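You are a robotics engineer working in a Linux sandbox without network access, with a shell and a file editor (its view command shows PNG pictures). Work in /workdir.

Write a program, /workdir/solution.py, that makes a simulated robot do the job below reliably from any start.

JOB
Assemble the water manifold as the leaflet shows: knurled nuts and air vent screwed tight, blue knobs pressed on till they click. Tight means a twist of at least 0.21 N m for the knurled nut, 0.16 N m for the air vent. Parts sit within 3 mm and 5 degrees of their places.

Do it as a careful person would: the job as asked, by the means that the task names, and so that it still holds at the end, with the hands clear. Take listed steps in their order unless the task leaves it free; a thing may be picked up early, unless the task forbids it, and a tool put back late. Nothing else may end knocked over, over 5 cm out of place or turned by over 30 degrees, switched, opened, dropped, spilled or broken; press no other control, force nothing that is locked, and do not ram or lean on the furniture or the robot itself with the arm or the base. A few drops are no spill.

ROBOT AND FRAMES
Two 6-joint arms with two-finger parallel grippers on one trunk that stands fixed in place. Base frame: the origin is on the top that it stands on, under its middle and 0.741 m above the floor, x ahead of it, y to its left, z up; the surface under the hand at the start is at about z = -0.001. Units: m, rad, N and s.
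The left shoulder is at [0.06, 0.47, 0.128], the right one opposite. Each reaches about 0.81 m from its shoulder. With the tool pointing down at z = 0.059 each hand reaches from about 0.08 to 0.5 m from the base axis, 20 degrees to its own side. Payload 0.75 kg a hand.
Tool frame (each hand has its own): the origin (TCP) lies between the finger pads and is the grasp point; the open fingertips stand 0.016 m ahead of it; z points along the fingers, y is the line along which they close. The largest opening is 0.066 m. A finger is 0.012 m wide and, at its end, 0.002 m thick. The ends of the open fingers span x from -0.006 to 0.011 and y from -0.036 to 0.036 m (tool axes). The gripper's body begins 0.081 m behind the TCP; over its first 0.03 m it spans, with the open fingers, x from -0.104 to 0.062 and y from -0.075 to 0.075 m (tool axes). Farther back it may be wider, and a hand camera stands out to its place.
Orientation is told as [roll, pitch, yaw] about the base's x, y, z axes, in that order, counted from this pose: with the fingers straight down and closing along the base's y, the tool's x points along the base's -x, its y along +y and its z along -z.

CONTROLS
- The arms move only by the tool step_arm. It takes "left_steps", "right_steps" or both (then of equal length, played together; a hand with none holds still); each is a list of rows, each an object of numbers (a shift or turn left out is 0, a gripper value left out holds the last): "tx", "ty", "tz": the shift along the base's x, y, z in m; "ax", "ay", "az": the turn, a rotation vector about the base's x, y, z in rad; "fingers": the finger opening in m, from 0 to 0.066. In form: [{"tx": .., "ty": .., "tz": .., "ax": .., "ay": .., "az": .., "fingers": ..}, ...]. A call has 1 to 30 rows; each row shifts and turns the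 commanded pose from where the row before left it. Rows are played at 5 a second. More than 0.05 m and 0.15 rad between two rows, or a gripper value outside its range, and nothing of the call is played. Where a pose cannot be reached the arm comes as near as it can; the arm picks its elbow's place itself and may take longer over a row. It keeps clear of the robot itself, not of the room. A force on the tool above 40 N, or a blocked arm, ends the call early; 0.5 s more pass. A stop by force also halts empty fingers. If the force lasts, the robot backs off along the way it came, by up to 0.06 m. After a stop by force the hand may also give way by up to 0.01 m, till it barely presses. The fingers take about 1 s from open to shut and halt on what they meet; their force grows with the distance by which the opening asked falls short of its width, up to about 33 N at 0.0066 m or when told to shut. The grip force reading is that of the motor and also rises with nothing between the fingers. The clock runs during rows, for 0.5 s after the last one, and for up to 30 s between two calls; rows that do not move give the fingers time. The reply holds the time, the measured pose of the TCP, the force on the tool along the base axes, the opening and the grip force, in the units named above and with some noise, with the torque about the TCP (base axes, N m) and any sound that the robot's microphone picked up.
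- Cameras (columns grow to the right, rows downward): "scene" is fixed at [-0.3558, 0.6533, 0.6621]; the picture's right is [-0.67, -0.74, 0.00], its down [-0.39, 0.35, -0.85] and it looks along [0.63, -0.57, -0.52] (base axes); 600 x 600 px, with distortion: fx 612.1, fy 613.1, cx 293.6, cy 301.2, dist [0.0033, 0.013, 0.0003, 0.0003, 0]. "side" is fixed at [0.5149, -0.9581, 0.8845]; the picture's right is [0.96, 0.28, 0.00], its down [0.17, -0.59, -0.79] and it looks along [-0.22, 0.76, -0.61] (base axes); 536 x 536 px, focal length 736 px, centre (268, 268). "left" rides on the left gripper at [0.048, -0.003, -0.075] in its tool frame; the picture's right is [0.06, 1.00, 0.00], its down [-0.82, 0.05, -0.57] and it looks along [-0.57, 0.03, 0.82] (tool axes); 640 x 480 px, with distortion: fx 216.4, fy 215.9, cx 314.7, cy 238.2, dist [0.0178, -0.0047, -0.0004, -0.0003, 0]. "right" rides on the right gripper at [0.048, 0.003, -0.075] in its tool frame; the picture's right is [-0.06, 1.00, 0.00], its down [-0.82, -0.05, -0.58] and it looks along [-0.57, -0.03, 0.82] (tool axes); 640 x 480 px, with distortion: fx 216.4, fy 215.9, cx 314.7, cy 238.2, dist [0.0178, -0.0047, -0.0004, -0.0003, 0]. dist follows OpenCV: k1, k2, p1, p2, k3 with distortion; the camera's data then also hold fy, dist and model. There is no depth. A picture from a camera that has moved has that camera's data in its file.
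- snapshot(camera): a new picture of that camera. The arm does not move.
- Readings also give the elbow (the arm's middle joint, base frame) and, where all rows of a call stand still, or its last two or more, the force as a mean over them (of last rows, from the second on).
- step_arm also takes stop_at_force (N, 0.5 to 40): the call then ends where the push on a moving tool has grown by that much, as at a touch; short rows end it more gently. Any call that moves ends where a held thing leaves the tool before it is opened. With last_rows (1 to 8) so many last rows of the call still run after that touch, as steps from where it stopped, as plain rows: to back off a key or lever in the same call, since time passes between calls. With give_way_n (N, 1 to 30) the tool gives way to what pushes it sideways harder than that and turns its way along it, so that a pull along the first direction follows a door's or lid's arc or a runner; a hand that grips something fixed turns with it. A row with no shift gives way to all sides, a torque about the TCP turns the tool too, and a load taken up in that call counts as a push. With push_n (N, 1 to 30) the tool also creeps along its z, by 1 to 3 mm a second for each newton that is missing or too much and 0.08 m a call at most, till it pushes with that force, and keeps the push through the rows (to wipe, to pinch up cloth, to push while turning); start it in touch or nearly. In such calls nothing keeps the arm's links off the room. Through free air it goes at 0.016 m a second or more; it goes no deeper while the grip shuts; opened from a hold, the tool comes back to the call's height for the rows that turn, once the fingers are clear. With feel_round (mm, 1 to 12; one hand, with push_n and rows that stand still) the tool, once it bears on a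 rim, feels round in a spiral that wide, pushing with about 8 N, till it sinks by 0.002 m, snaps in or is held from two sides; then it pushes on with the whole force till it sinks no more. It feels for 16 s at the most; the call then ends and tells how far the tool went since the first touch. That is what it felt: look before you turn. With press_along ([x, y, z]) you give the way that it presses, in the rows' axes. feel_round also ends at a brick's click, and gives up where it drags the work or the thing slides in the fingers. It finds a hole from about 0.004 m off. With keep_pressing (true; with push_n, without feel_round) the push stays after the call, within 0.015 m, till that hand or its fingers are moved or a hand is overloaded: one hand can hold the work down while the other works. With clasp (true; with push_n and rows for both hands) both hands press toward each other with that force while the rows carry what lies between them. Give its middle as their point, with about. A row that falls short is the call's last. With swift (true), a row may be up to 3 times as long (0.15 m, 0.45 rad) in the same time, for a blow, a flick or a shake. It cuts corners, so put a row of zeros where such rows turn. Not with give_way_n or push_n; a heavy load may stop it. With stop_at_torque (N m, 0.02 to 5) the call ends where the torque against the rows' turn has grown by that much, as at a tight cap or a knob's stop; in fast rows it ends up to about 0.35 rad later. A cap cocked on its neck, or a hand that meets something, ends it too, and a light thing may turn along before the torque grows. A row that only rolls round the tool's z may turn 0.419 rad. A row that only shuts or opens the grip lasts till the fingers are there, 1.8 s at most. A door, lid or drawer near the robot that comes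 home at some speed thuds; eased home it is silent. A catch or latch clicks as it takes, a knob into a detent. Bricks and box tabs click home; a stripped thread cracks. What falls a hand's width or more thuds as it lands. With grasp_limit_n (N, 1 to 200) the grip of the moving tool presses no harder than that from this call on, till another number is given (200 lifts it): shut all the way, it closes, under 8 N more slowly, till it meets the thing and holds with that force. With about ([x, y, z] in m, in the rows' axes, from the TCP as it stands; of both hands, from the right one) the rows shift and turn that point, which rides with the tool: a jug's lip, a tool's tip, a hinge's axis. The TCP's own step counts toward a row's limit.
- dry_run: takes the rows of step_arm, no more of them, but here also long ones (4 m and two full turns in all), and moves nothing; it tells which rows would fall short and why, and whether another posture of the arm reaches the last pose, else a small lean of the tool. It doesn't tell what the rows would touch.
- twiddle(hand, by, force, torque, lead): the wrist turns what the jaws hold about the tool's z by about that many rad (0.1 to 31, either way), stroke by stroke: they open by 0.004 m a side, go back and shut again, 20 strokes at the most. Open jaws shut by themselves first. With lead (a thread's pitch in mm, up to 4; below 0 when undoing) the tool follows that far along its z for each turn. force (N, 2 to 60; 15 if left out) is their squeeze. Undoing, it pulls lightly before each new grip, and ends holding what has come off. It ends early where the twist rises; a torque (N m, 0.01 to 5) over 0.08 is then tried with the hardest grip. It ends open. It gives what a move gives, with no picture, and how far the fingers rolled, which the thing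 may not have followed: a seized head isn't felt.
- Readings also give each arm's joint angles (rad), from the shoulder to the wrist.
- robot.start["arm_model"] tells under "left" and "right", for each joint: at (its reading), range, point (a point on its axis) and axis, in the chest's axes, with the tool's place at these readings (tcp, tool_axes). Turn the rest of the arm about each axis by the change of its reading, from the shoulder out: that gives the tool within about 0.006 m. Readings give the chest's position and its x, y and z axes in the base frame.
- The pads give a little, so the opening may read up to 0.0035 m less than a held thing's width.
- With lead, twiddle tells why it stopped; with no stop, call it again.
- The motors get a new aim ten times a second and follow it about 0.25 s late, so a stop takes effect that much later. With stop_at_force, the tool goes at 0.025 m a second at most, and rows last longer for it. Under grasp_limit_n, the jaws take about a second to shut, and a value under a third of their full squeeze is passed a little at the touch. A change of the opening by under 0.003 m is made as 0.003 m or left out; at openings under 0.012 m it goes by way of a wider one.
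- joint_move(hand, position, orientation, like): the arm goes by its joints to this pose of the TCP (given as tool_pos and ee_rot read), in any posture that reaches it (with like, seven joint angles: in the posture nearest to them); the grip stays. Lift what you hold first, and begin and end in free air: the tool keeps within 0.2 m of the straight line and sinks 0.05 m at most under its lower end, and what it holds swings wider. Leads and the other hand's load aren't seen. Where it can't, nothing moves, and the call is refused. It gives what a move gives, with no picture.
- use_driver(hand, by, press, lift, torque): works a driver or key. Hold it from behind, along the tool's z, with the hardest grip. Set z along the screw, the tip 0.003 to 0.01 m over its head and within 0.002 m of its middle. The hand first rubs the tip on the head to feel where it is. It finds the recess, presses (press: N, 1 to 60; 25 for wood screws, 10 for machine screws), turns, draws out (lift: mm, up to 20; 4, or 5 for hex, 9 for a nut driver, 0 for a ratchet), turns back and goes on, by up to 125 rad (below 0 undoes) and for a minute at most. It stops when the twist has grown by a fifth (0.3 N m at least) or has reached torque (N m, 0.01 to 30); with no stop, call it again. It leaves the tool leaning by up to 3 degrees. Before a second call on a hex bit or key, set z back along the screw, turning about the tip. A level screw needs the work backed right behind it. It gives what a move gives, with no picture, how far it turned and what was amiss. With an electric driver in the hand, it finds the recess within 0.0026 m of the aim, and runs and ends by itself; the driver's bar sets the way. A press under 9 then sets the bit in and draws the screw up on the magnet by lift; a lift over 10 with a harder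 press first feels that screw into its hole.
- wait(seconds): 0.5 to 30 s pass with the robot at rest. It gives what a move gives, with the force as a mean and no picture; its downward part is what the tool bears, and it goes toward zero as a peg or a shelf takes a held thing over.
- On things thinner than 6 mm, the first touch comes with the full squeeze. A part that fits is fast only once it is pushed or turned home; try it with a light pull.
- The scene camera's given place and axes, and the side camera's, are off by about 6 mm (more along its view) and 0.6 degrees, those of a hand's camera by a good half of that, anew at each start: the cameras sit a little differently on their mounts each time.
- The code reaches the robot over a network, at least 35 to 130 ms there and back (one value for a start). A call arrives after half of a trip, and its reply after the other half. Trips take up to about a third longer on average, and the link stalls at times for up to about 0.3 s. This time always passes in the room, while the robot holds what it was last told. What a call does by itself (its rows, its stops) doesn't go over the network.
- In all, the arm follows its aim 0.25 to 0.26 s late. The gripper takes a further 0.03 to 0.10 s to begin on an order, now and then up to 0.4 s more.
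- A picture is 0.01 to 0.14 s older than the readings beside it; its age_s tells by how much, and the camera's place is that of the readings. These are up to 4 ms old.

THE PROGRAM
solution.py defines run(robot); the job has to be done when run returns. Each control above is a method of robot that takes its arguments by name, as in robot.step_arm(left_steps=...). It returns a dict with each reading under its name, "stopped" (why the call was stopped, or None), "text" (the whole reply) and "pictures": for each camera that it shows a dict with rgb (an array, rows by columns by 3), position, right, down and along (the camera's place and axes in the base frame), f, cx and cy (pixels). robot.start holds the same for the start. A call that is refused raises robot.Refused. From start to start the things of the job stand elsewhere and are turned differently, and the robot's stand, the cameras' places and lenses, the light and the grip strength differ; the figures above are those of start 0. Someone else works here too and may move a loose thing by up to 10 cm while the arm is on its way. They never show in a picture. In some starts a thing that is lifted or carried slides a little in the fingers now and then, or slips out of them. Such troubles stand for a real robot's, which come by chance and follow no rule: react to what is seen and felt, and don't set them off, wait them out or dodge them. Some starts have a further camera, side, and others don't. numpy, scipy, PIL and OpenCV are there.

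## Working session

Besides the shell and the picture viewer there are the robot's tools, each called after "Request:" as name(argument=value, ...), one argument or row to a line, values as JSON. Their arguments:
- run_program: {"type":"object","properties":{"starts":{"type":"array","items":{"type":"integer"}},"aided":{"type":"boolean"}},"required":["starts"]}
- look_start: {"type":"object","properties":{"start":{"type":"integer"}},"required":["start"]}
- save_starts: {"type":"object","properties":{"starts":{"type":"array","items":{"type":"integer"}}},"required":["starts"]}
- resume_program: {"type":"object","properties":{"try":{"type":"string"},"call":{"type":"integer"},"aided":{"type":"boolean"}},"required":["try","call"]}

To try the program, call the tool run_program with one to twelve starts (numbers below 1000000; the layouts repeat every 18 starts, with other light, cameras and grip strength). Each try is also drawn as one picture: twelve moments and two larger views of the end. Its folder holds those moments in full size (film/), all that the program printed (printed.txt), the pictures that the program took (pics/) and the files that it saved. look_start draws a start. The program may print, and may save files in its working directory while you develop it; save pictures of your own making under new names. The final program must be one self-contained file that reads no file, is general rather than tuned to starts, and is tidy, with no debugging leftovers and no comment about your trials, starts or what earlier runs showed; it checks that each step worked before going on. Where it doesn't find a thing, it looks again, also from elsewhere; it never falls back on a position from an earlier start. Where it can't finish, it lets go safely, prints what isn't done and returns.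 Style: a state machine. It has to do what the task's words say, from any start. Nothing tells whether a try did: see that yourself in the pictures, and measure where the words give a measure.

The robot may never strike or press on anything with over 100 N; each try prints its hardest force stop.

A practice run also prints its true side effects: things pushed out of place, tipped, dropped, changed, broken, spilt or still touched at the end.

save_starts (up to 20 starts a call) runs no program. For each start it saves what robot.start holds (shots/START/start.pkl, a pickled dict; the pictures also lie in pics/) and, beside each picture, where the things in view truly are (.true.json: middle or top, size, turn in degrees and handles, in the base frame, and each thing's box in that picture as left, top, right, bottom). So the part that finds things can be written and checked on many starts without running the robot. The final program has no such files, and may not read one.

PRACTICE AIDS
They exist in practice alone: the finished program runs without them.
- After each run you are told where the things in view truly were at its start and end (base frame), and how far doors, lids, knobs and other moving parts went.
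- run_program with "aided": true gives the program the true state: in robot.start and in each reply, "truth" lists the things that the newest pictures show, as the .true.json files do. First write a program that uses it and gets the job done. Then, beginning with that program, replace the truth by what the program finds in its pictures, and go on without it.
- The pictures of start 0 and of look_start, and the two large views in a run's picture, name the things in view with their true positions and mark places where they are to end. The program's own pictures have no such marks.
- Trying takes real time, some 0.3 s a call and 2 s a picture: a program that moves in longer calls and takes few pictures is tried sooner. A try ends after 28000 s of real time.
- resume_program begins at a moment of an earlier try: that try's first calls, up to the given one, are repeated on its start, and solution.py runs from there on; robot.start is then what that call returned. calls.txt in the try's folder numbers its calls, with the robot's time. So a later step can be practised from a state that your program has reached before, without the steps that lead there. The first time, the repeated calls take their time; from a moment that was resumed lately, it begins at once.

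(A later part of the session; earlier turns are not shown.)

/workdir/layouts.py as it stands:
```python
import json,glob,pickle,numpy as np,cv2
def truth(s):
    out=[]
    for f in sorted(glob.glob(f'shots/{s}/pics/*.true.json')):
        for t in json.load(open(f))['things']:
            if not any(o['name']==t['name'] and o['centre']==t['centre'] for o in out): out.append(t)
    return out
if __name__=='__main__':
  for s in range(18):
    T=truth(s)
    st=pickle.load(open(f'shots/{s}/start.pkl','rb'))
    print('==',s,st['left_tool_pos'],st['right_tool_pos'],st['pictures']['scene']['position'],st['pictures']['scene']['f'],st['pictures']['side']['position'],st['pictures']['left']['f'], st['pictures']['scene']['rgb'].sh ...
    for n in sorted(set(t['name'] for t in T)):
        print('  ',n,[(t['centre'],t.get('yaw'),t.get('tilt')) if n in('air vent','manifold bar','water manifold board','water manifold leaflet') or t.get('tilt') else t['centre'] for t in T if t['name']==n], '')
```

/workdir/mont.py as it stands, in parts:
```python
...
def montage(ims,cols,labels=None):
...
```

View /workdir/v/a.png

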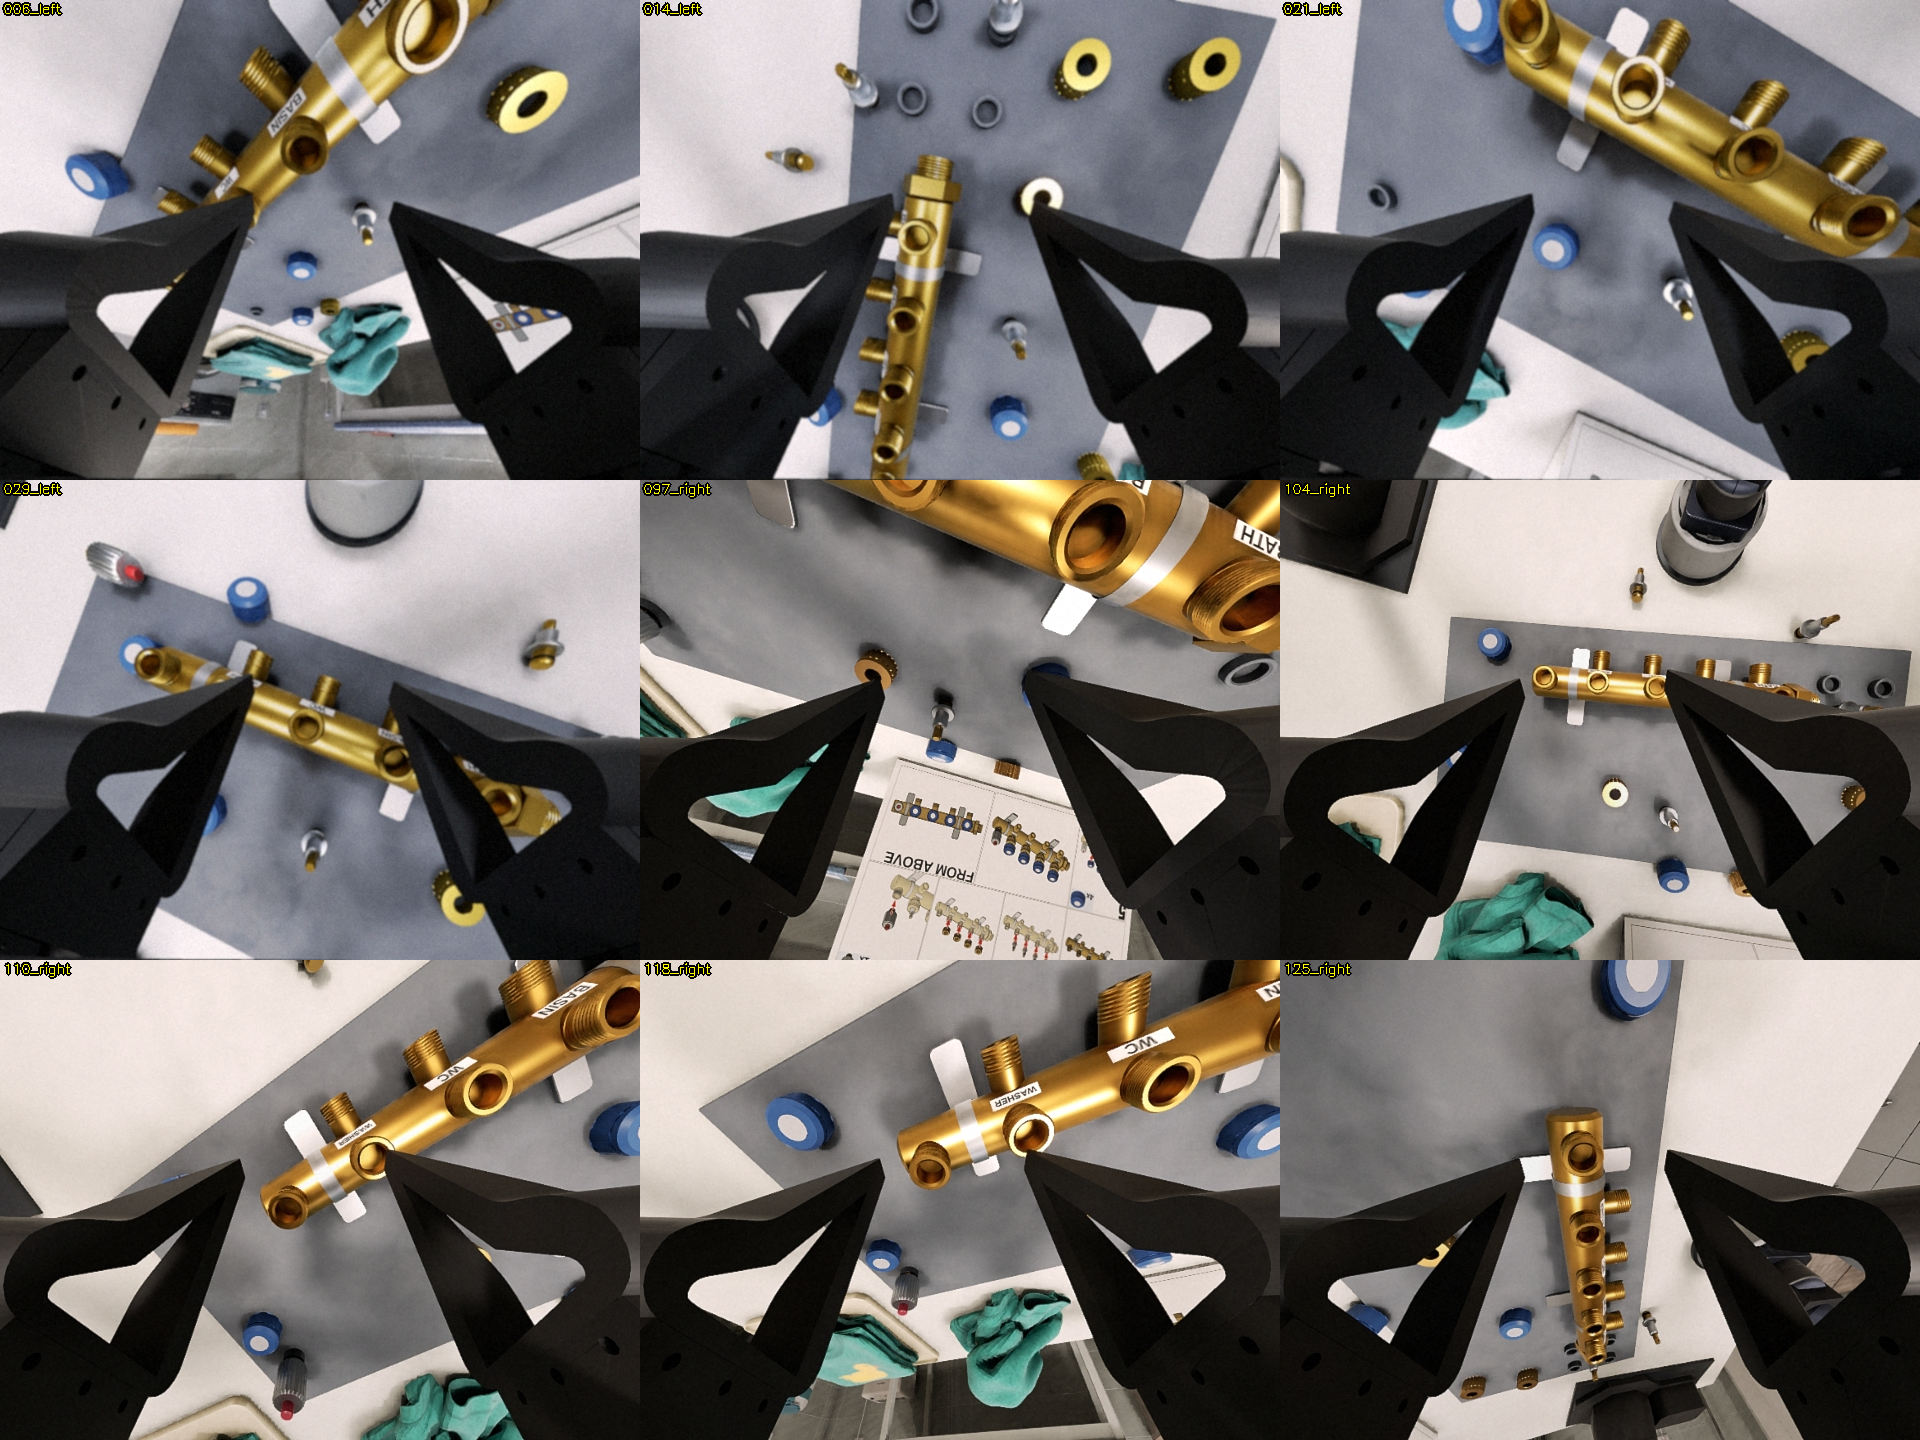

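```bash
cd /workdir; cat > ana.py <<'E'
import pickle,glob,os,cv2,numpy as np
from scipy.spatial.transform import Rotation as Rot
np.set_printoptions(precision=4,suppress=True,linewidth=170)
def readlog(d):
    out=[]
    with open(d+'/log.pkl','rb') as f:
        while True:
            try: out.append(pickle.load(f))
            except Exception: break
    return out
def shots(d):
    """list of dict(n, cam, pic(with file), state)"""
    L=readlog(d); files=sorted([f for f in glob.glob(d+'/pics/*.png') if not os.path.basename(f).startswith('000_')],key=lambda f:int(os.path.basename(f).split('_')[0]))
    out=[];state=None;k=0
    for n,name,kw,r in L:
        if name=='note': continue
        if 'left_tool_pos' in r: state=r
        if name=='snapshot':
            if k>=len(files): break
            assert files[k].endswith(kw['camera']+'.png'),(files[k],kw)
            out.append(dict(n=n,cam=kw['camera'],pic=dict(r['pictures'][kw['camera']]),file=files[k],state=state,truth=r.get('truth'))); k+=1
    return L[0][3],out
def load(s):
    p=dict(s['pic']); p['rgb']=cv2.imread(s['file'])[:,:,::-1].copy(); return p
def T4(R,p):
    T=np.eye(4);T[:3,:3]=R;T[:3,3]=p;return T
def board_true(truth):
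    b=[t for t in truth if t['name']=='water manifold board'][0]
    return T4(Rot.from_euler('z',b['yaw']+90,degrees=True).as_matrix(),b['centre'])
def camT(p): return T4(Rot.from_matrix(np.c_[p['right'],p['down'],p['along']]).as_matrix(),p['position'])
def proj(p,T,P):
    X=(P-T[:3,3])@T[:3,:3]; x=X[...,0]/X[...,2]; y=X[...,1]/X[...,2]; k1,k2,p1,p2,k3=p.get('dist',[0]*5); r=x*x+y*y; g=1+k1*r+k2*r*r
    return np.stack([p['f']*(x*g+2*p1*x*y+p2*(r+2*x*x))+p['cx'],p.get('fy',p['f'])*(y*g+p1*(r+2*y*y)+2*p2*x*y)+p['cy']],-1)
def ortho(p,T,z,xr,yr,res,grid=0.01):
    X,Y=np.meshgrid(np.arange(*xr,res),np.arange(*yr,res),indexing='ij')
    uv=proj(p,T,np.stack([X,Y,X*0+z],-1)).astype(np.float32)
    im=cv2.remap(p['rgb'][:,:,::-1].copy(),uv[...,0],uv[...,1],cv2.INTER_CUBIC)
    for y in np.arange(np.ceil(yr[0]/grid),yr[1]/grid):
        c=int(round((y*grid-yr[0])/res))
        for x in np.arange(np.ceil(xr[0]/grid),xr[1]/grid):
            r=int(round((x*grid-xr[0])/res)); cv2.circle(im,(c,r),1,(0,0,255),-1)
            if y==np.ceil(yr[0]/grid) and x%2==0: cv2.putText(im,'%d'%round(x*grid*1000),(c,r),0,0.4,(0,0,255))
        if y%2==0: cv2.putText(im,'%d'%round(y*grid*1000),(c-10,12),0,0.4,(0,0,255))
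    return im
E
cat > exp/e1.py <<'E'
import sys; sys.path.insert(0,'/workdir')
from ana import *
from scipy.optimize import least_squares
st,S=shots('runs/004_start2'); B=board_true(st['truth'])
s=[s for s in S if s['file'].endswith('104_right.png')][0]; p=load(s)
T0=np.linalg.inv(B)@camT(p)
def back(T,uv):
    xy=cv2.undistortPoints(np.array(uv,float)[:,None],np.array([[p['f'],0,p['cx']],[0,p['fy'],p['cy']],[0,0,1]]),p['dist'])[:,0]
    d=np.c_[xy,np.ones(len(xy))]@T[:3,:3].T; return T[:3,3]-d*(T[2,3]/d[:,2:])
def mk(x): return T4(Rot.from_rotvec(x[3:]).as_matrix()@T0[:3,:3],T0[:3,3]+x[:3])
def f(x):
    P=back(mk(x),[[171,137],[631,171],[215,360],[375,384],[159,300]])
    return np.r_[P[0,:2]-[-.15,-.29],P[1,:2]-[-.15,.29],P[2,0]-.15,P[3,0]-.15,P[4,1]+.29]
r=least_squares(f,np.zeros(6)); print(r.x,r.fun); T=mk(r.x)
ims=[ortho(p,T,z,(-.16,.02),(-.3,.3),0.0004) if z==0 else ortho(p,T,z,(-.13,-.03),(-.3,.3),0.0004) for z in (0,0.034,0.064)]
p=pickle.load(open('shots/8/start.pkl','rb'))['pictures']['scene']
import layouts
T=np.linalg.inv(board_true(layouts.truth(8)))@camT(p)
ims+=[ortho(p,T,0.034,(-.13,-.03),(-.3,.3),0.0004),ortho(p,T,0.008,(-.12,.12),(-.3,.3),0.0004)]
cv2.imwrite('v/a.png',np.vstack(ims))
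E
python3 exp/e1.py
```

```text
[-0.0016  0.0041  0.0019 -0.037  -0.0131  0.0109] [-0.0007 -0.0006 -0.0003 -0.0005 -0.0007  0.0017  0.0012]
```

View /workdir/v/a.png

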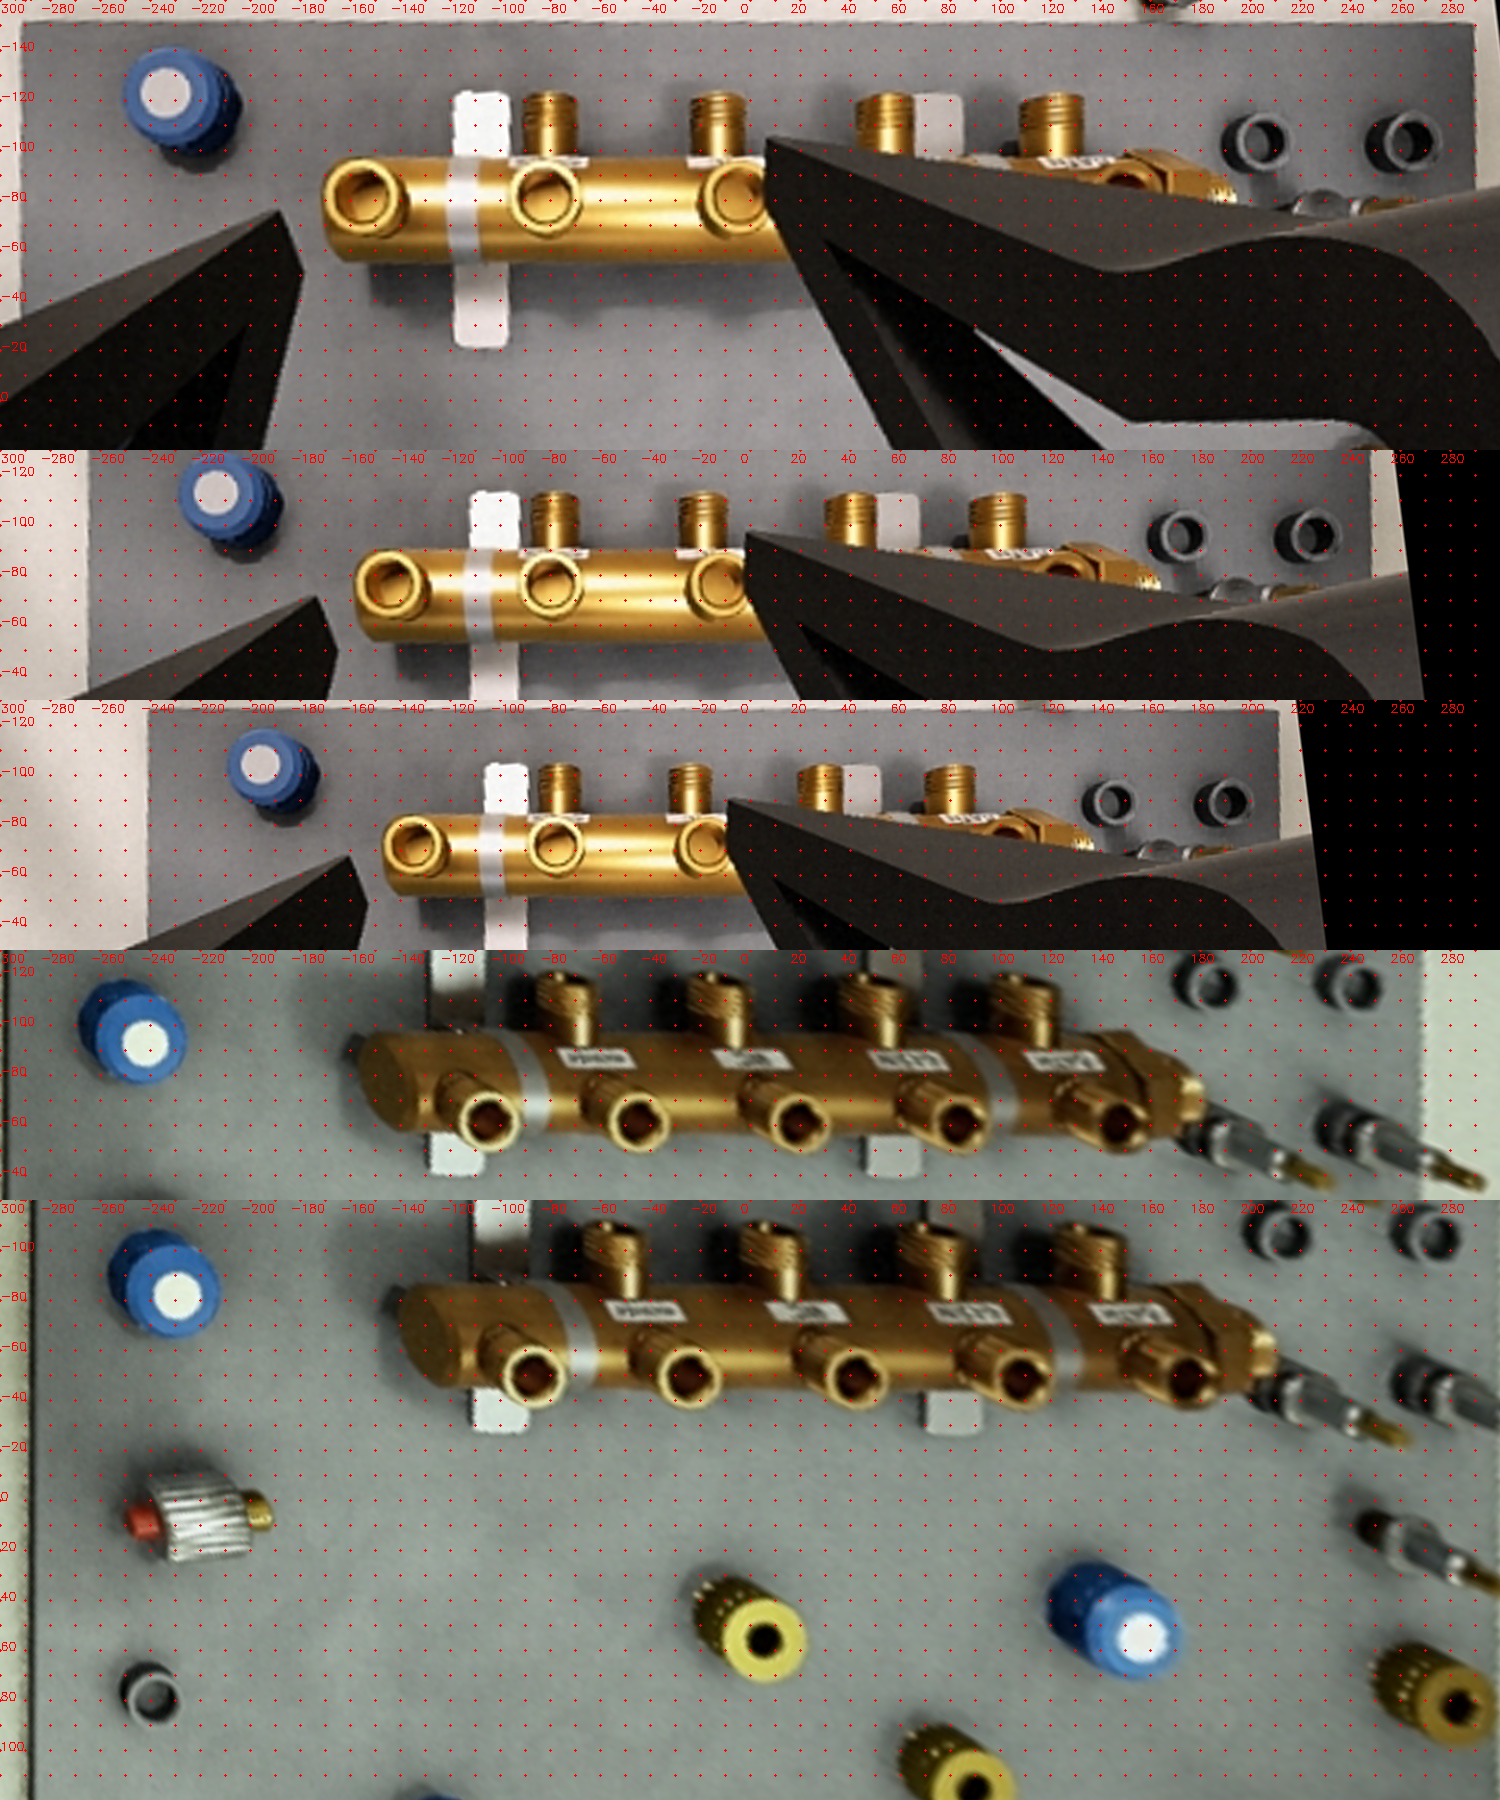

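```bash
cd /workdir; mkdir -p src; cat > src/a_geometry.py <<'E'
import cv2
import numpy as np
from scipy.spatial.transform import Rotation

MM = 1e-3
DEG = np.pi / 180
EX, EY, EZ = np.eye(3)


# ---------------------------------------------------------------- poses

def unit(v):
    v = np.asarray(v, float)
    return v / np.maximum(np.linalg.norm(v, axis=-1, keepdims=True), 1e-12)


def length(v):
    return float(np.linalg.norm(v))


def turn(rotvec):
    return Rotation.from_rotvec(rotvec).as_matrix()


def turn_of(matrix):
    return Rotation.from_matrix(matrix).as_rotvec()


def swing(a, b):
    """The shortest rotation that takes direction a to direction b."""
    axis = np.cross(a, b)
    return turn(unit(axis) * np.arctan2(length(axis), np.dot(a, b)))


def angle(a, b):
    return float(np.arctan2(length(np.cross(a, b)), np.dot(a, b)))


def wrap(a):
    return (a + np.pi) % (2 * np.pi) - np.pi


def frame(rotation=np.eye(3), origin=(0, 0, 0)):
    pose = np.eye(4)
    pose[:3, :3], pose[:3, 3] = rotation, origin
    return pose


def inverse(pose):
    return frame(pose[:3, :3].T, -pose[:3, :3].T @ pose[:3, 3])


def carry(pose, points):
    return np.asarray(points) @ pose[:3, :3].T + pose[:3, 3]


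def shifted(pose, shift):
    return frame(pose[:3, :3], pose[:3, 3] + shift)


def nudged(pose, step):
    """The pose shifted by step[:3] and turned about its own origin by step[3:]."""
    return frame(turn(step[3:]) @ pose[:3, :3], pose[:3, 3] + step[:3])


def gap(start, end):
    """The step that nudges one pose onto another."""
    return np.r_[end[:3, 3] - start[:3, 3], turn_of(end[:3, :3] @ start[:3, :3].T)]


# ---------------------------------------------------------------- shapes

class Shape:
    """Edges (lines, circles, outlines of cylinders) and the cylinders that can hide them."""

    def __init__(self):
        self.lines, self.circles, self.walls, self.solids = [], [], [], []

    def line(self, a, b, facing=(0, 0, 0), weight=1.0):
        self.lines.append((np.array(a, float), np.array(b, float), np.array(facing, float), weight))

    def circle(self, centre, axis, radius, weight=1.0):
        self.circles.append((np.array(centre, float), np.array(axis, float), radius, weight))

    def cylinder(self, a, b, radius, rims=(1.0, 1.0), wall=1.0):
        a, b = np.array(a, float), np.array(b, float)
        self.solids.append((a, b, radius))
        if wall:
            self.walls.append((a, b, radius, wall))
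        for end, weight in zip((a, b), rims):
            if weight:
                self.circle(end, unit(b - a), radius, weight)

    def solids_at(self, pose):
        return [(carry(pose, a), carry(pose, b), r) for a, b, r in self.solids]

    def edges(self, eye, pitch, others=()):
        """Points, tangents and weights of the edges seen from the eye, about pitch rad apart."""
        segments = [(a, b, w) for a, b, facing, w in self.lines if np.dot(eye - a, facing) >= 0]
        for a, b, radius, w in self.walls:
            axis = unit(b - a)
            out = eye - a - axis * np.dot(eye - a, axis)
            if length(out) > 1.02 * radius:
                c = radius / length(out)
                for sign in (-1, 1):
                    offset = radius * (c * unit(out) + sign * np.sqrt(1 - c * c) * np.cross(axis, unit(out)))
                    segments.append((a + offset, b + offset, w))
        points, tangents, weights = [], [], []
        for a, b, w in segments:
            n = max(1, round(angle(a - eye, b - eye) / pitch))
            points.append(a + np.outer((np.arange(n) + 0.5) / n, b - a))
            tangents.append(np.tile(unit(b - a), (n, 1)))
            weights.append(np.full(n, w))
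        for centre, axis, radius, w in self.circles:
            n = int(np.clip(2 * np.pi * radius / length(centre - eye) / pitch, 8, 160))
            t = np.arange(n) * 2 * np.pi / n
            spokes = np.c_[np.cos(t), np.sin(t)] @ swing(EZ, axis)[:, :2].T
            points.append(centre + radius * spokes)
            tangents.append(np.cross(axis, spokes))
            weights.append(np.full(n, w))
        points, tangents, weights = map(np.concatenate, (points, tangents, weights))
        seen = ~hidden(points, eye, self.solids, -0.15 * MM) & ~hidden(points, eye, others, 1.5 * MM)
        return points[seen], tangents[seen], weights[seen]


def hidden(points, eye, solids, margin):
    """Which points lie in or behind one of the cylinders, each grown by the margin."""
    if not len(solids):
        return np.zeros(len(points), bool)
    a, b, radius = (np.array(column) for column in zip(*solids))
    axis, height = unit(b - a), np.linalg.norm(b - a, axis=1)
    start, ray = eye - a, points - eye
    start_along, ray_along = (start * axis).sum(1), ray @ axis.T + 1e-12
    qa = np.maximum((ray * ray).sum(1)[:, None] - ray_along ** 2, 1e-14)
    qb = ray @ start.T - ray_along * start_along
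    qc = (start * start).sum(1) - start_along ** 2 - (radius + margin) ** 2
    root = np.sqrt(np.maximum(qb * qb - qa * qc, 0))
    ends = (-margin - start_along) / ray_along, (height + margin - start_along) / ray_along
    enter = np.maximum(np.maximum((-qb - root) / qa, np.minimum(*ends)), 0)
    leave = np.minimum(np.minimum((-qb + root) / qa, np.maximum(*ends)), 1)
    return (enter < leave).any(1)
E
cat > src/c_vision.py <<'E'
from a_geometry import *


# ---------------------------------------------------------------- pictures

class Picture:
    """One picture with its lens; points are given in the camera's own frame."""

    def __init__(self, data):
        self.rgb = np.asarray(data["rgb"], np.float32) / 255
        self.height, self.width = self.rgb.shape[:2]
        self.focal = np.array([data["f"], data.get("fy", data["f"])], float)
        self.centre = np.array([data["cx"], data["cy"]], float) - 0.5
        self.dist = np.array(data.get("dist", np.zeros(5)), float)
        axes = Rotation.from_matrix(np.c_[data["right"], data["down"], data["along"]]).as_matrix()
        self.told = frame(axes, data["position"])
        self.free = np.ones(self.rgb.shape[:2], np.float32)
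        self.smooth = cv2.GaussianBlur(self.rgb, (0, 0), 0.7)
        self.contrast = self.smooth @ np.float32([[0.3, 0.6, 0.1], [0.5, -0.5, 0], [0.45, 0.45, -0.9]]).T

    def project(self, points):
        depth = np.maximum(points[..., 2], 1e-3)
        x, y = points[..., 0] / depth, points[..., 1] / depth
        k1, k2, p1, p2 = self.dist[:4]
        rr = np.minimum(x * x + y * y, 4.5)
        gain = 1 + k1 * rr + k2 * rr * rr + np.clip(2 * p1 * y + 2 * p2 * x, -0.02, 0.02)
        return np.stack([x * gain + p2 * rr, y * gain + p1 * rr], -1) * self.focal + self.centre

    def rays(self, pixels):
        pixels = np.asarray(pixels, float)
        rays = np.concatenate([(pixels - self.centre) / self.focal, np.ones(pixels.shape[:-1] + (1,))], -1)
        for _ in range(4):
            rays[..., :2] += (pixels - self.project(rays)) / self.focal
        return rays

    @staticmethod
    def sample(image, pixels):
        """The image's values at the pixels, zero outside of it."""
        flat = np.clip(pixels, -9, 9999).astype(np.float32).reshape(-1, 2)
        padded = np.zeros(((len(flat) // 512 + 1) * 512, 2), np.float32)
        padded[:len(flat)] = flat
        values = cv2.remap(image, padded.reshape(-1, 512, 2), None, cv2.INTER_LINEAR)
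        return values.reshape((-1,) + image.shape[2:])[:len(flat)].reshape(pixels.shape[:-1] + image.shape[2:])

    def colours(self):
        """Maps from 0 to 1 of how brassy, blue, red, light and grey each pixel is."""
        rgb = cv2.GaussianBlur(self.rgb, (0, 0), 1.0)
        few = rgb[::4, ::4].reshape(-1, 3)
        pale = few.min(1)
        rgb = rgb / np.median(few[pale >= np.percentile(pale, 90)], axis=0)
        r, g, b = cv2.split(rgb)
        top, low = rgb.max(2) + 0.06, rgb.min(2)
        plain = 1 - ramp(1 - (low + 0.06) / top, 0.25, 0.4)
        return {"brass": ramp((np.minimum(r, 1.5 * g) - b) / top, 0.15, 0.35) * ramp((g - b) / top, 0.04, 0.14),
                "blue": ramp((b - r) / top, 0.25, 0.4) * ramp((b - g) / top, 0.06, 0.16),
                "red": ramp((r - g) / top, 0.2, 0.35) * (1 - ramp((g - b) / top, 0.06, 0.16)),
                "light": plain * ramp(g, 0.62, 0.8),
                "grey": plain * ramp(g, 0.12, 0.22) * (1 - ramp(g, 0.62, 0.8))}

    def steps_across(self, pixels, normals, reach, keep=3):
        """Offsets and strengths of the strongest colour steps along each normal."""
        offsets = np.arange(-reach - 1.5, reach + 1.6, 0.5)
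        line = pixels[:, None] + offsets[:, None] * normals[:, None]
        along = (normals[:, ::-1] * [1, -1])[:, None]
        profile = sum(self.sample(self.contrast, line + k * along) for k in (-1, 0, 1)) / 3
        slope = np.linalg.norm(profile[:, 2:] - profile[:, :-2], axis=2)
        before, here, after = slope[:, :-2], slope[:, 1:-1], slope[:, 2:]
        usable = self.sample(self.free, line[:, 2:-2]) > 0.99
        peaks = np.where((here > before) & (here >= after) & usable, here, 0)
        place = offsets[2:-2] + 0.25 * np.clip((after - before) / np.maximum(2 * here - before - after, 1e-9), -1, 1)
        best = np.argsort(-peaks, axis=1)[:, :keep]
        return np.take_along_axis(place, best, 1), np.take_along_axis(peaks, best, 1)


def ramp(x, low, high):
    return np.clip((x - low) / (high - low), 0, 1)


class Match:
    """The edges of a shape at a pose in the camera's frame, with the picture's steps near them."""

    def __init__(self, picture, shape, pose, reach, others=(), spacing=3.0):
        back = inverse(pose)
        others = [(carry(back, a), carry(back, b), r) for a, b, r in others]
        local, tangents, weights = shape.edges(back[:3, 3], spacing / picture.focal[0], others)
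        points = carry(pose, local)
        pixels = picture.project(points)
        usable = (picture.sample(picture.free, pixels) > 0.99) & (points[:, 2] > 0.01)
        usable &= (pixels > 3).all(1) & (pixels < [picture.width - 4, picture.height - 4]).all(1)
        self.local, self.points = local[usable], points[usable]
        self.pixels, self.weights = pixels[usable], weights[usable]
        slopes = np.stack([picture.project(self.points + 1e-6 * e) - self.pixels for e in np.eye(3)], -1) * 1e6
        way = unit(np.einsum("nij,nj->ni", slopes, tangents[usable] @ pose[:3, :3].T))
        self.normals = way[:, ::-1] * [1, -1]
        self.pull = np.einsum("ni,nij->nj", self.normals, slopes)
        self.offsets, strength = picture.steps_across(self.pixels, self.normals, reach)
        self.belief = ramp(strength, 0.012, 0.07)

    def rates(self, pivot):
        """Pixels that each edge moves for a shift, and for a turn about the pivot."""
        return np.c_[self.pull, np.cross(self.points - pivot, self.pull)]

    def nearest(self, moved, blur):
        """The likeliest step for each edge after it moved, and how well it agrees."""
        fit = self.belief * np.exp(-0.5 * ((self.offsets - moved[:, None]) / blur) ** 2)
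        rows, best = np.arange(len(fit)), fit.argmax(1)
        return self.offsets[rows, best], fit[rows, best]


class Fit:
    """Fits a shape's pose in the camera's frame to a picture's edges.

    The guess is believed with the given information matrix, which counts shifts and turns about the
    pivot in the camera's axes.
    """

    def __init__(self, picture, shape, guess, information, pivot, others=(), start=None,
                 reaches=(8, 4, 2), spacing=3.0):
        base = frame(origin=pivot)
        relative = inverse(base) @ guess
        step = np.zeros(6) if start is None else gap(base, start @ inverse(relative))
        self.score, self.count, self.evidence = 0.0, 0, np.zeros((6, 6))
        for reach in reaches:
            self.match = match = Match(picture, shape, nudged(base, step) @ relative, reach, others, spacing)
            if len(match.pixels) < 8:
                self.score = 0.0
                break
            rates, change = match.rates(pivot + step[:3]), np.zeros(6)
            for blur in np.geomspace(0.6 * reach, max(0.2 * reach, 0.55), 6):
                offsets, agree = match.nearest(rates @ change, blur)
                weighted = rates.T * (agree * match.weights / max(blur, 1.0) ** 2)
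                self.evidence = weighted @ rates
                change = np.linalg.solve(self.evidence + information, weighted @ offsets - information @ step)
            step = step + change
            agree = match.nearest(rates @ change, 0.8)[1] * match.weights
            self.score, self.count = agree.sum() / match.weights.sum(), agree.sum()
        self.step, self.pose = step, nudged(base, step) @ relative
E
cat > exp/bm.py <<'E'
import sys; sys.path[:0]=['/workdir','/workdir/src']
from ana import *
from c_vision import *
G0=dict(bx=-70,bz=34,br=17.5,y0=-152,yh=124,hr=21,p0=-77,pp=60,pv=-134,pr=10.5,pi=7.5,pz=64,vr=10.5,vi=7,vz=64,orr=9,ox=-110,oz=34,f0=-107,f1=73,fw=11,fl=50,fz=2,sr=18,sw=5,
  rx=-100,ry=200,rp=55,rz=8,ro=11,ri=8,wx=80,wy=-240,wz=8,wo=11,wi=8,ir=13,y1=153,yh1=138,lw=15,lx0=-86,lz0=44,lx1=-80,lz1=50,hx=150,hy=290)
def bench(G):
    g=type('g',(),{k:v*MM for k,v in G.items()}); s=Shape()
    c=[(-g.hx,-g.hy),(g.hx,-g.hy),(g.hx,g.hy),(-g.hx,g.hy)]
    for a,b,f in zip(c,c[1:]+c[:1],(-EY,EX,EY,-EX)):
        for k in range(4):
            u,v=[np.array(a)+(np.array(b)-a)*t/4 for t in (k,k+1)]
            s.line((*u,0),(*v,0)); s.line((*u,-.008),(*v,-.008),f)
    s.cylinder((g.bx,g.y0,g.bz),(g.bx,g.yh,g.bz),g.br,(1,0))
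    s.cylinder((g.bx,g.yh,g.bz),(g.bx,g.yh1,g.bz),g.hr,(0,0),0)
    s.cylinder((g.bx,g.yh1,g.bz),(g.bx,g.y1,g.bz),g.ir,(0,1))
    for k in range(4):
        y=g.p0+k*g.pp
        s.cylinder((g.bx,y,.052),(g.bx,y,g.pz),g.pr,(0,1),.5); s.circle((g.bx,y,g.pz),EZ,g.pi)
        s.cylinder((g.bx-.017,y,g.oz),(g.ox,y,g.oz),g.orr,(0,1))
        q=[(g.lx0,y-g.lw,g.lz0),(g.lx0,y+g.lw,g.lz0),(g.lx1,y+g.lw,g.lz1),(g.lx1,y-g.lw,g.lz1)]
        for a,b in zip(q,q[1:]+q[:1]): s.line(a,b,(-1,0,.7))
        x,y=g.rx+g.rp*(k%2),g.ry+g.rp*(k//2)
        s.cylinder((x,y,0),(x,y,g.rz),g.ro,(0,.5),0); s.circle((x,y,g.rz),EZ,g.ri,.5)
    s.cylinder((g.wx,g.wy,0),(g.wx,g.wy,g.wz),g.wo,(0,.5),0); s.circle((g.wx,g.wy,g.wz),EZ,g.wi,.5)
    s.cylinder((g.bx,g.pv,.052),(g.bx,g.pv,g.vz),g.vr,(0,1),.5); s.circle((g.bx,g.pv,g.vz),EZ,g.vi)
    for y in (g.f0,g.f1):
        for e in (-1,1):
            s.line((g.bx-g.fl+.004,y+e*g.fw,g.fz),(g.bx-.015,y+e*g.fw,g.fz)); s.line((g.bx+.015,y+e*g.fw,g.fz),(g.bx+g.fl-.004,y+e*g.fw,g.fz))
            s.line((g.bx+e*g.fl,y-g.fw+.004,g.fz),(g.bx+e*g.fl,y+g.fw-.004,g.fz))
            s.circle((g.bx,y+e*g.sw,g.bz),EY,g.sr)
    return s
def darkmask(S):
    m=np.percentile([cv2.imread(s['file']).max(2) for s in S],80,axis=0)<90
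    m[:150]=0
    m=cv2.morphologyEx(m.astype(np.uint8),cv2.MORPH_CLOSE,np.ones((15,15)))
    return 1-cv2.dilate(m,np.ones((7,7))).astype(np.float32)
def draw(pic,fits,sc=1,crop=None):
    im=cv2.resize((pic.rgb[:,:,::-1]*255).astype(np.uint8),None,fx=sc,fy=sc,interpolation=cv2.INTER_CUBIC)
    for f in fits:
        m=getattr(f,'match',f); o,a=m.nearest(np.zeros(len(m.pixels)),0.8)
        for p,w in zip(m.pixels,a):
            x,y=np.round((p+.5)*sc-.5).astype(int); cv2.circle(im,(x,y),int(sc>2),(0,255,0) if w>.3 else (0,0,255),-1)
    if crop is not None:
        c=[max(0,int(v*sc)) for v in crop]; im=im[c[1]:c[3],c[0]:c[2]]
    return im
def coarse(pic,shape,pose,pivot,sig,rng):
    C=pic.colours(); eye=inverse(pose)[:3,3]
    bar=np.array([(-.07+dx,y,.04) for y in np.arange(-.148,.15,.008) for dx in(-.008,.008)]+[(-.103,-.077+.06*k,.034) for k in range(4)]*4)
    g=np.array([(x,y,0) for x in np.arange(-.17,.171,.0136) for y in np.arange(-.31,.311,.0135)])
    d=np.maximum(abs(g[:,0])-.15,abs(g[:,1])-.29); vis=~hidden(g,eye,shape.solids,.002)
    near=hidden(g,eye,shape.solids,.02)
    sets=[(bar,C['brass']*2-1,3),(g[vis&(d<0)&((d>-.025)|near)],C['grey']-C['light']-C['brass'],1),(g[vis&(d>0)],C['light']-C['grey'],1)]
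    mu=np.zeros(6); cov=np.diag(sig**2)
    for blur in (8,6,5,4,3,2,2):
        X=rng.multivariate_normal(mu,cov,400); X[0]=mu; R=turn(X[:,3:]); sc=-0.5*((X/sig)**2).sum(1)
        for P,m,w in sets:
            Q=np.einsum('kij,nj->kni',R,carry(pose,P)-pivot)+pivot+X[:,None,:3]
            sc+=w*pic.sample(cv2.GaussianBlur((m-.6)*pic.free,(0,0),blur),pic.project(Q)).sum(1)
        E=X[np.argsort(-sc)[:40]]; cov=(E-mu).T@(E-mu)/40; mu=E.mean(0)
    b=frame(origin=pivot); return nudged(b,mu)@inverse(b)@pose
def tool(r,h): return frame(Rot.from_euler('xyz',r[h+'_ee_rot']).as_matrix()@np.diag([-1.,1,-1]),r[h+'_tool_pos'])
E
cat > exp/e2.py <<'E'
from bm import *
import time,mont
rng=np.random.default_rng(0); sh=bench(G0); D=[]; ims=[]
for run in ('004_start0','004_start2','004_start10'):
    st,S=shots('runs/'+run); B=board_true(st['truth'])
    for h in ('left','right'):
        SS=[s for s in S if s['cam']==h]; free=darkmask(SS); t=time.time(); sc=[]
        for s in SS:
            pic=Picture(load(s)); pic.free=free; pose=inverse(pic.told)@B; piv=np.array([0,0,.09]); sig=np.array([.012]*3+[.05]*3)
            c=coarse(pic,sh,pose,piv,sig,rng)
            f=Fit(pic,sh,pose,np.diag(sig**-2),piv,start=c,reaches=(10,6,4,3))
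            D.append(dict(s,run=run,B=B,pose=f.pose,score=f.score,free=free,model=st['arm_model'][h])); sc.append(f.score)
            if len(D)%36==5: ims.append(draw(pic,[f]))
        print(run,h,np.round(sc,2),time.time()-t)
pickle.dump(D,open('exp/D.pkl','wb')); cv2.imwrite('v/a.png',mont.montage(ims,3))
E
export OMP_NUM_THREADS=1 OPENBLAS_NUM_THREADS=1; python3 exp/e2.py
```

```text
004_start0 left [0.25 0.23 0.4  0.45 0.56 0.55 0.34 0.48 0.6  0.51 0.54 0.44 0.49 0.59 0.6  0.44 0.54 0.56 0.52 0.58 0.5  0.44 0.54 0.59 0.53 0.29 0.58 0.25 0.56 0.55 0.46 0.47 0.59
 0.45 0.48 0.47] 10.666386842727661
004_start0 right [0.48 0.52 0.57 0.49 0.61 0.44 0.46 0.53 0.57 0.29 0.58 0.56 0.61 0.58 0.56 0.42 0.49 0.58 0.5  0.42 0.5  0.52 0.42 0.62 0.4  0.5  0.55 0.29 0.52 0.55 0.29 0.72 0.43
 0.41 0.58 0.55] 10.166916370391846
004_start2 left [0.51 0.56 0.59 0.46 0.46 0.56 0.46 0.61 0.55 0.48 0.51 0.61 0.44 0.5  0.52 0.46 0.55 0.47 0.32 0.51 0.61 0.44 0.6  0.56 0.46 0.62 0.52 0.45 0.54 0.5  0.27 0.31 0.43
 0.44 0.62 0.55] 10.463891506195068
004_start2 right [0.4  0.58 0.68 0.71 0.72 0.64 0.53 0.42 0.57 0.55 0.56 0.73 0.46 0.43 0.62 0.6  0.67 0.65 0.52 0.59 0.66 0.42 0.57 0.67 0.49 0.59 0.61 0.62 0.52 0.64 0.4  0.6  0.62
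 0.51 0.57 0.64] 10.109416007995605
004_start10 left [0.42 0.55 0.42 0.48 0.62 0.56 0.39 0.5  0.44 0.53 0.49 0.51 0.47 0.58 0.41 0.43 0.54 0.53 0.45 0.59 0.57 0.5  0.49 0.49 0.43 0.43 0.47 0.44 0.43 0.5  0.25 0.69 0.39
 0.42 0.51 0.44] 10.339187622070312
004_start10 right [0.54 0.51 0.7  0.47 0.41 0.5  0.49 0.49 0.43 0.5  0.53 0.7  0.66 0.63 0.55 0.46 0.57 0.55 0.43 0.79 0.53 0.3  0.41 0.55 0.41 0.52 0.57 0.52 0.49 0.62 0.88 0.51 0.52
 0.47 0.55 0.64] 9.891569375991821
```

View /workdir/v/a.png

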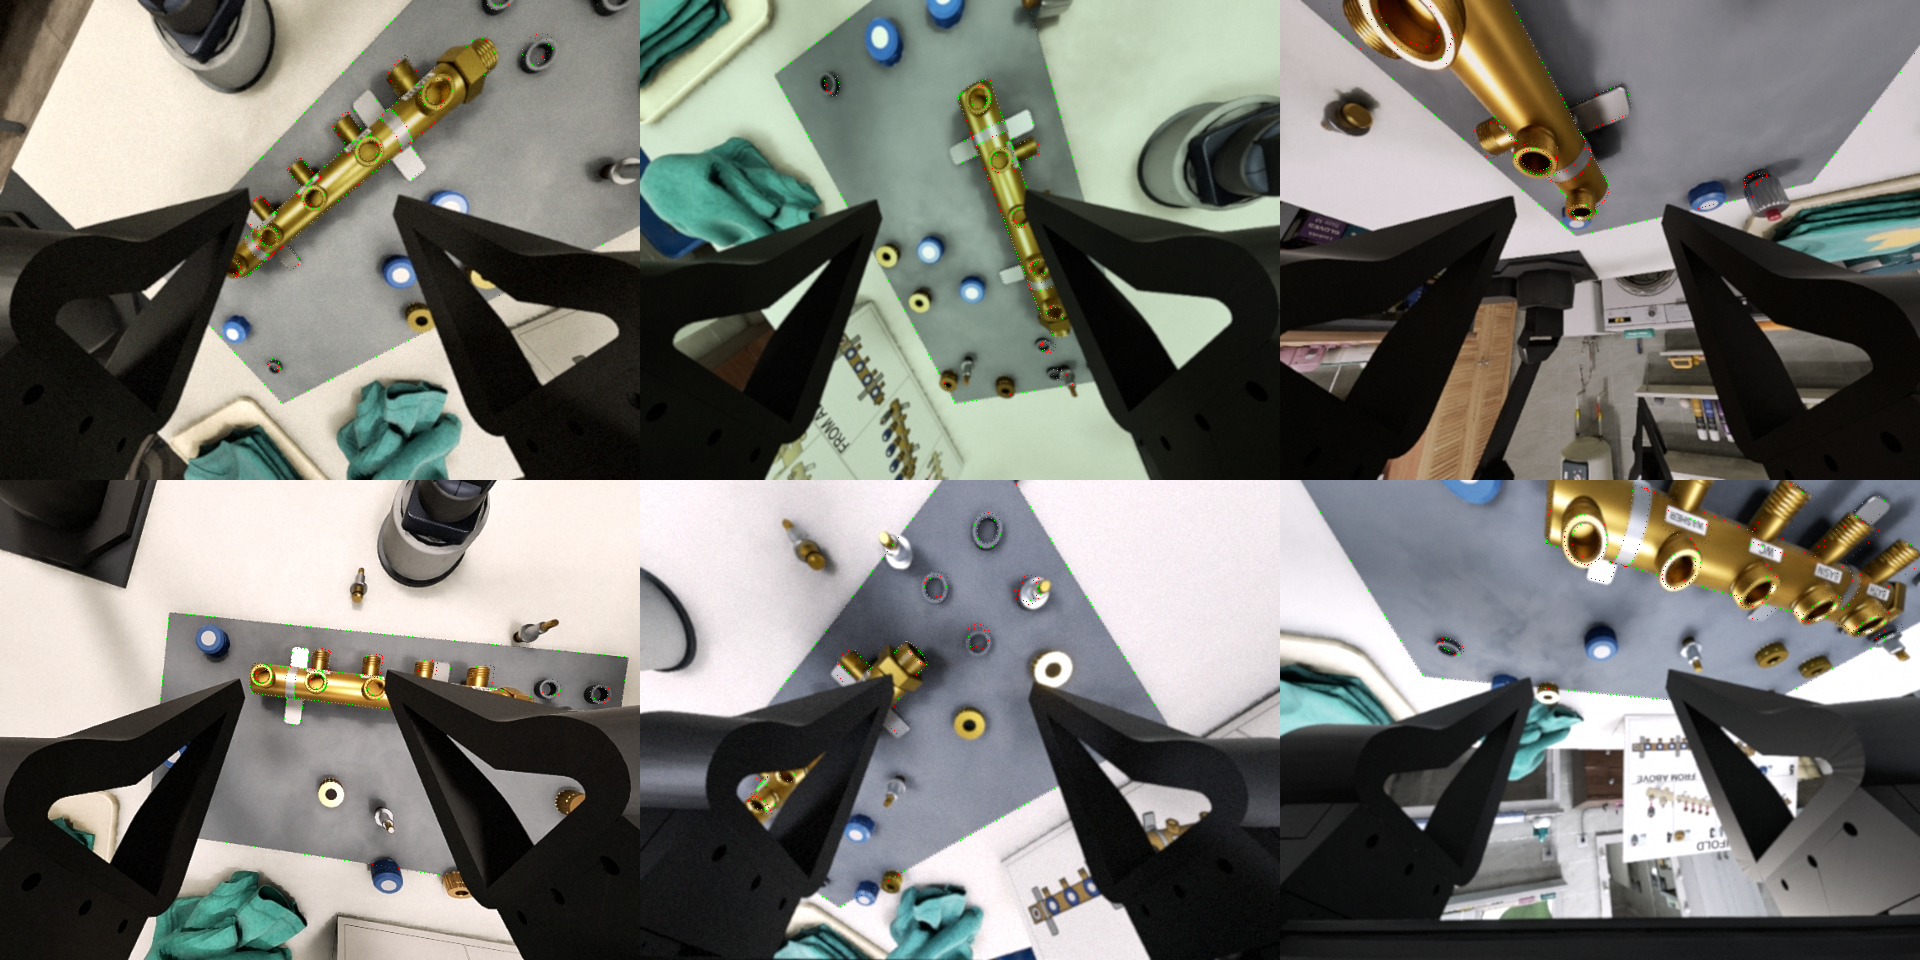

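```bash
cd /workdir; cat > exp/ba.py <<'E'
from bm import *
from scipy.spatial import cKDTree
import a_geometry
def param_rates(build,G,keys,m,pose,pic,spacing=3.0,cache={}):
    eye=inverse(pose)[:3,3]; J=np.zeros((len(m.local),len(keys))); old=a_geometry.hidden
    a_geometry.hidden=lambda p,*a:np.zeros(len(p),bool)
    P0=build(G).edges(eye,spacing/pic.focal[0])[0]; idx=cKDTree(P0).query(m.local)[1]
    for j,k in enumerate(keys):
        key=(tuple(G.items()),k)
        if key not in cache: cache[key]=build(dict(G,**{k:G[k]+1e-4}))
        P=cache[key].edges(eye,spacing/pic.focal[0])[0]
        if len(P)==len(P0): J[:,j]=(((P-P0)[idx]@pose[:3,:3].T)*m.pull).sum(1)*1e4
    a_geometry.hidden=old
    return J
E
cat > exp/e3.py <<'E'
from ba import *
from multiprocessing import Pool
D=pickle.load(open('exp/D.pkl','rb')); G=dict(G0)
keys=[k for k in G if k not in('hx','hy','hr','yh','yh1')]
sig=np.array([.012]*3+[.05]*3); piv=np.array([0,0,.09])
def one(a):
    i,G,start,blur=a; s=D[i]
    pic=Picture(load(s)); pic.free=s['free']; sh=bench(G)
    f=Fit(pic,sh,inverse(pic.told)@s['B'],np.diag(sig**-2),piv,start=start,reaches=(8,4,3))
    n=len(keys)+3
    if f.score<.4 or f.count<150: return f.pose,f.score,np.zeros((n,n)),np.zeros(n),f.evidence
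    m=Match(pic,sh,f.pose,5); J=np.c_[m.rates(piv),param_rates(bench,G,keys,m,f.pose,pic),m.normals,((m.pixels-pic.centre)*m.normals).sum(1)/216]
    o,w=m.nearest(np.zeros(len(J)),blur); H=J.T*w@J; b=J.T*w@o; H[:6,:6]+=np.diag(sig**-2)
    K=H[6:,:6]@np.linalg.inv(H[:6,:6])
    return f.pose,f.score,H[6:,6:]-K@H[:6,6:],b[6:]-K@b[:6],f.evidence
for blur in (3,2.5,2,1.5,1.2,1,1,.8,.8):
    with Pool(2) as p: R=p.map(one,[(i,G,D[i]['pose'],blur) for i in range(len(D))])
    for s,r in zip(D,R): s['pose'],s['score'],s['ev']=r[0],r[1],r[4]
    H=sum(r[2] for r in R); b=sum(r[3] for r in R); H+=np.eye(len(b))*3
    d=np.linalg.solve(H[:-3,:-3],b[:-3])
    for k,v in zip(keys,d): G[k]=round(G[k]+1.3*float(v),2)
    print(blur,np.median([r[1] for r in R]),np.linalg.solve(H,b)[-3:],abs(d).max())
print(G); print(np.sort([round(s['score'],2) for s in D])[:30])
pickle.dump(D,open('exp/D2.pkl','wb')); pickle.dump(G,open('exp/G.pkl','wb'))
E
export OMP_NUM_THREADS=1 OPENBLAS_NUM_THREADS=1; time python3 exp/e3.py
```

```text
3 0.5198384517622436 [-0.1116  0.1208 -0.0804] 2.206975549718668
2.5 0.606954442536138 [-0.0521  0.2302 -0.0753] 1.8338326244348213
2 0.6600935980096221 [0.0295 0.4123 0.1698] 1.2404324637951776
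1.5 0.6895715253404635 [0.07   0.424  0.2284] 0.8537235931280993
1.2 0.7083831938651024 [0.0956 0.3087 0.1392] 0.5924528303455892
1 0.7241864750991316 [0.0828 0.1904 0.0589] 0.17298100086146312
1 0.730115517753037 [0.1098 0.1609 0.0333] 0.17178568408231334
0.8 0.7309629579689485 [0.1035 0.1215 0.0059] 0.1337299981292245
0.8 0.729714945986762 [ 0.1037  0.1102 -0.0045] 0.05721352117289228
{'bx': -70.27, 'bz': 31.51, 'br': 18.15, 'y0': -151.93, 'yh': 124, 'hr': 21, 'p0': -79.74, 'pp': 59.94, 'pv': -135.75, 'pr': 11.01, 'pi': 8.61, 'pz': 65.44, 'vr': 11.09, 'vi': 8.64, 'vz': 65.31, 'orr': 9.69, 'ox': -109.78, 'oz': 28.29, 'f0': -107.73, 'f1': 70.14, 'fw': 10.79, 'fl': 49.75, 'fz': 5.12, 'sr': 19.35, 'sw': 5.15, 'rx': -99.21, 'ry': 195.74, 'rp': 58.23, 'rz': 7.67, 'ro': 9.54, 'ri': 9.52, 'wx': 84.27, 'wy': -244.23, 'wz': 1.57, 'wo': 10.45, 'wi': 10.36, 'ir': 12.76, 'y1': 152.87, 'yh1': 138, 'lw': 13.22, 'lx0': -87.5, 'lz0': 40.98, 'lx1': -82.55, 'lz1': 46.24, 'hx': 150, 'hy': 290}
[0.28 0.3  0.3  0.31 0.39 0.45 0.52 0.59 0.61 0.61 0.61 0.62 0.62 0.62 0.63 0.63 0.63 0.64 0.64 0.64 0.64 0.64 0.64 0.65 0.65 0.65 0.65 0.65 0.65 0.65]
real	4m23.695s
user	8m26.515s
sys	0m8.447s
```

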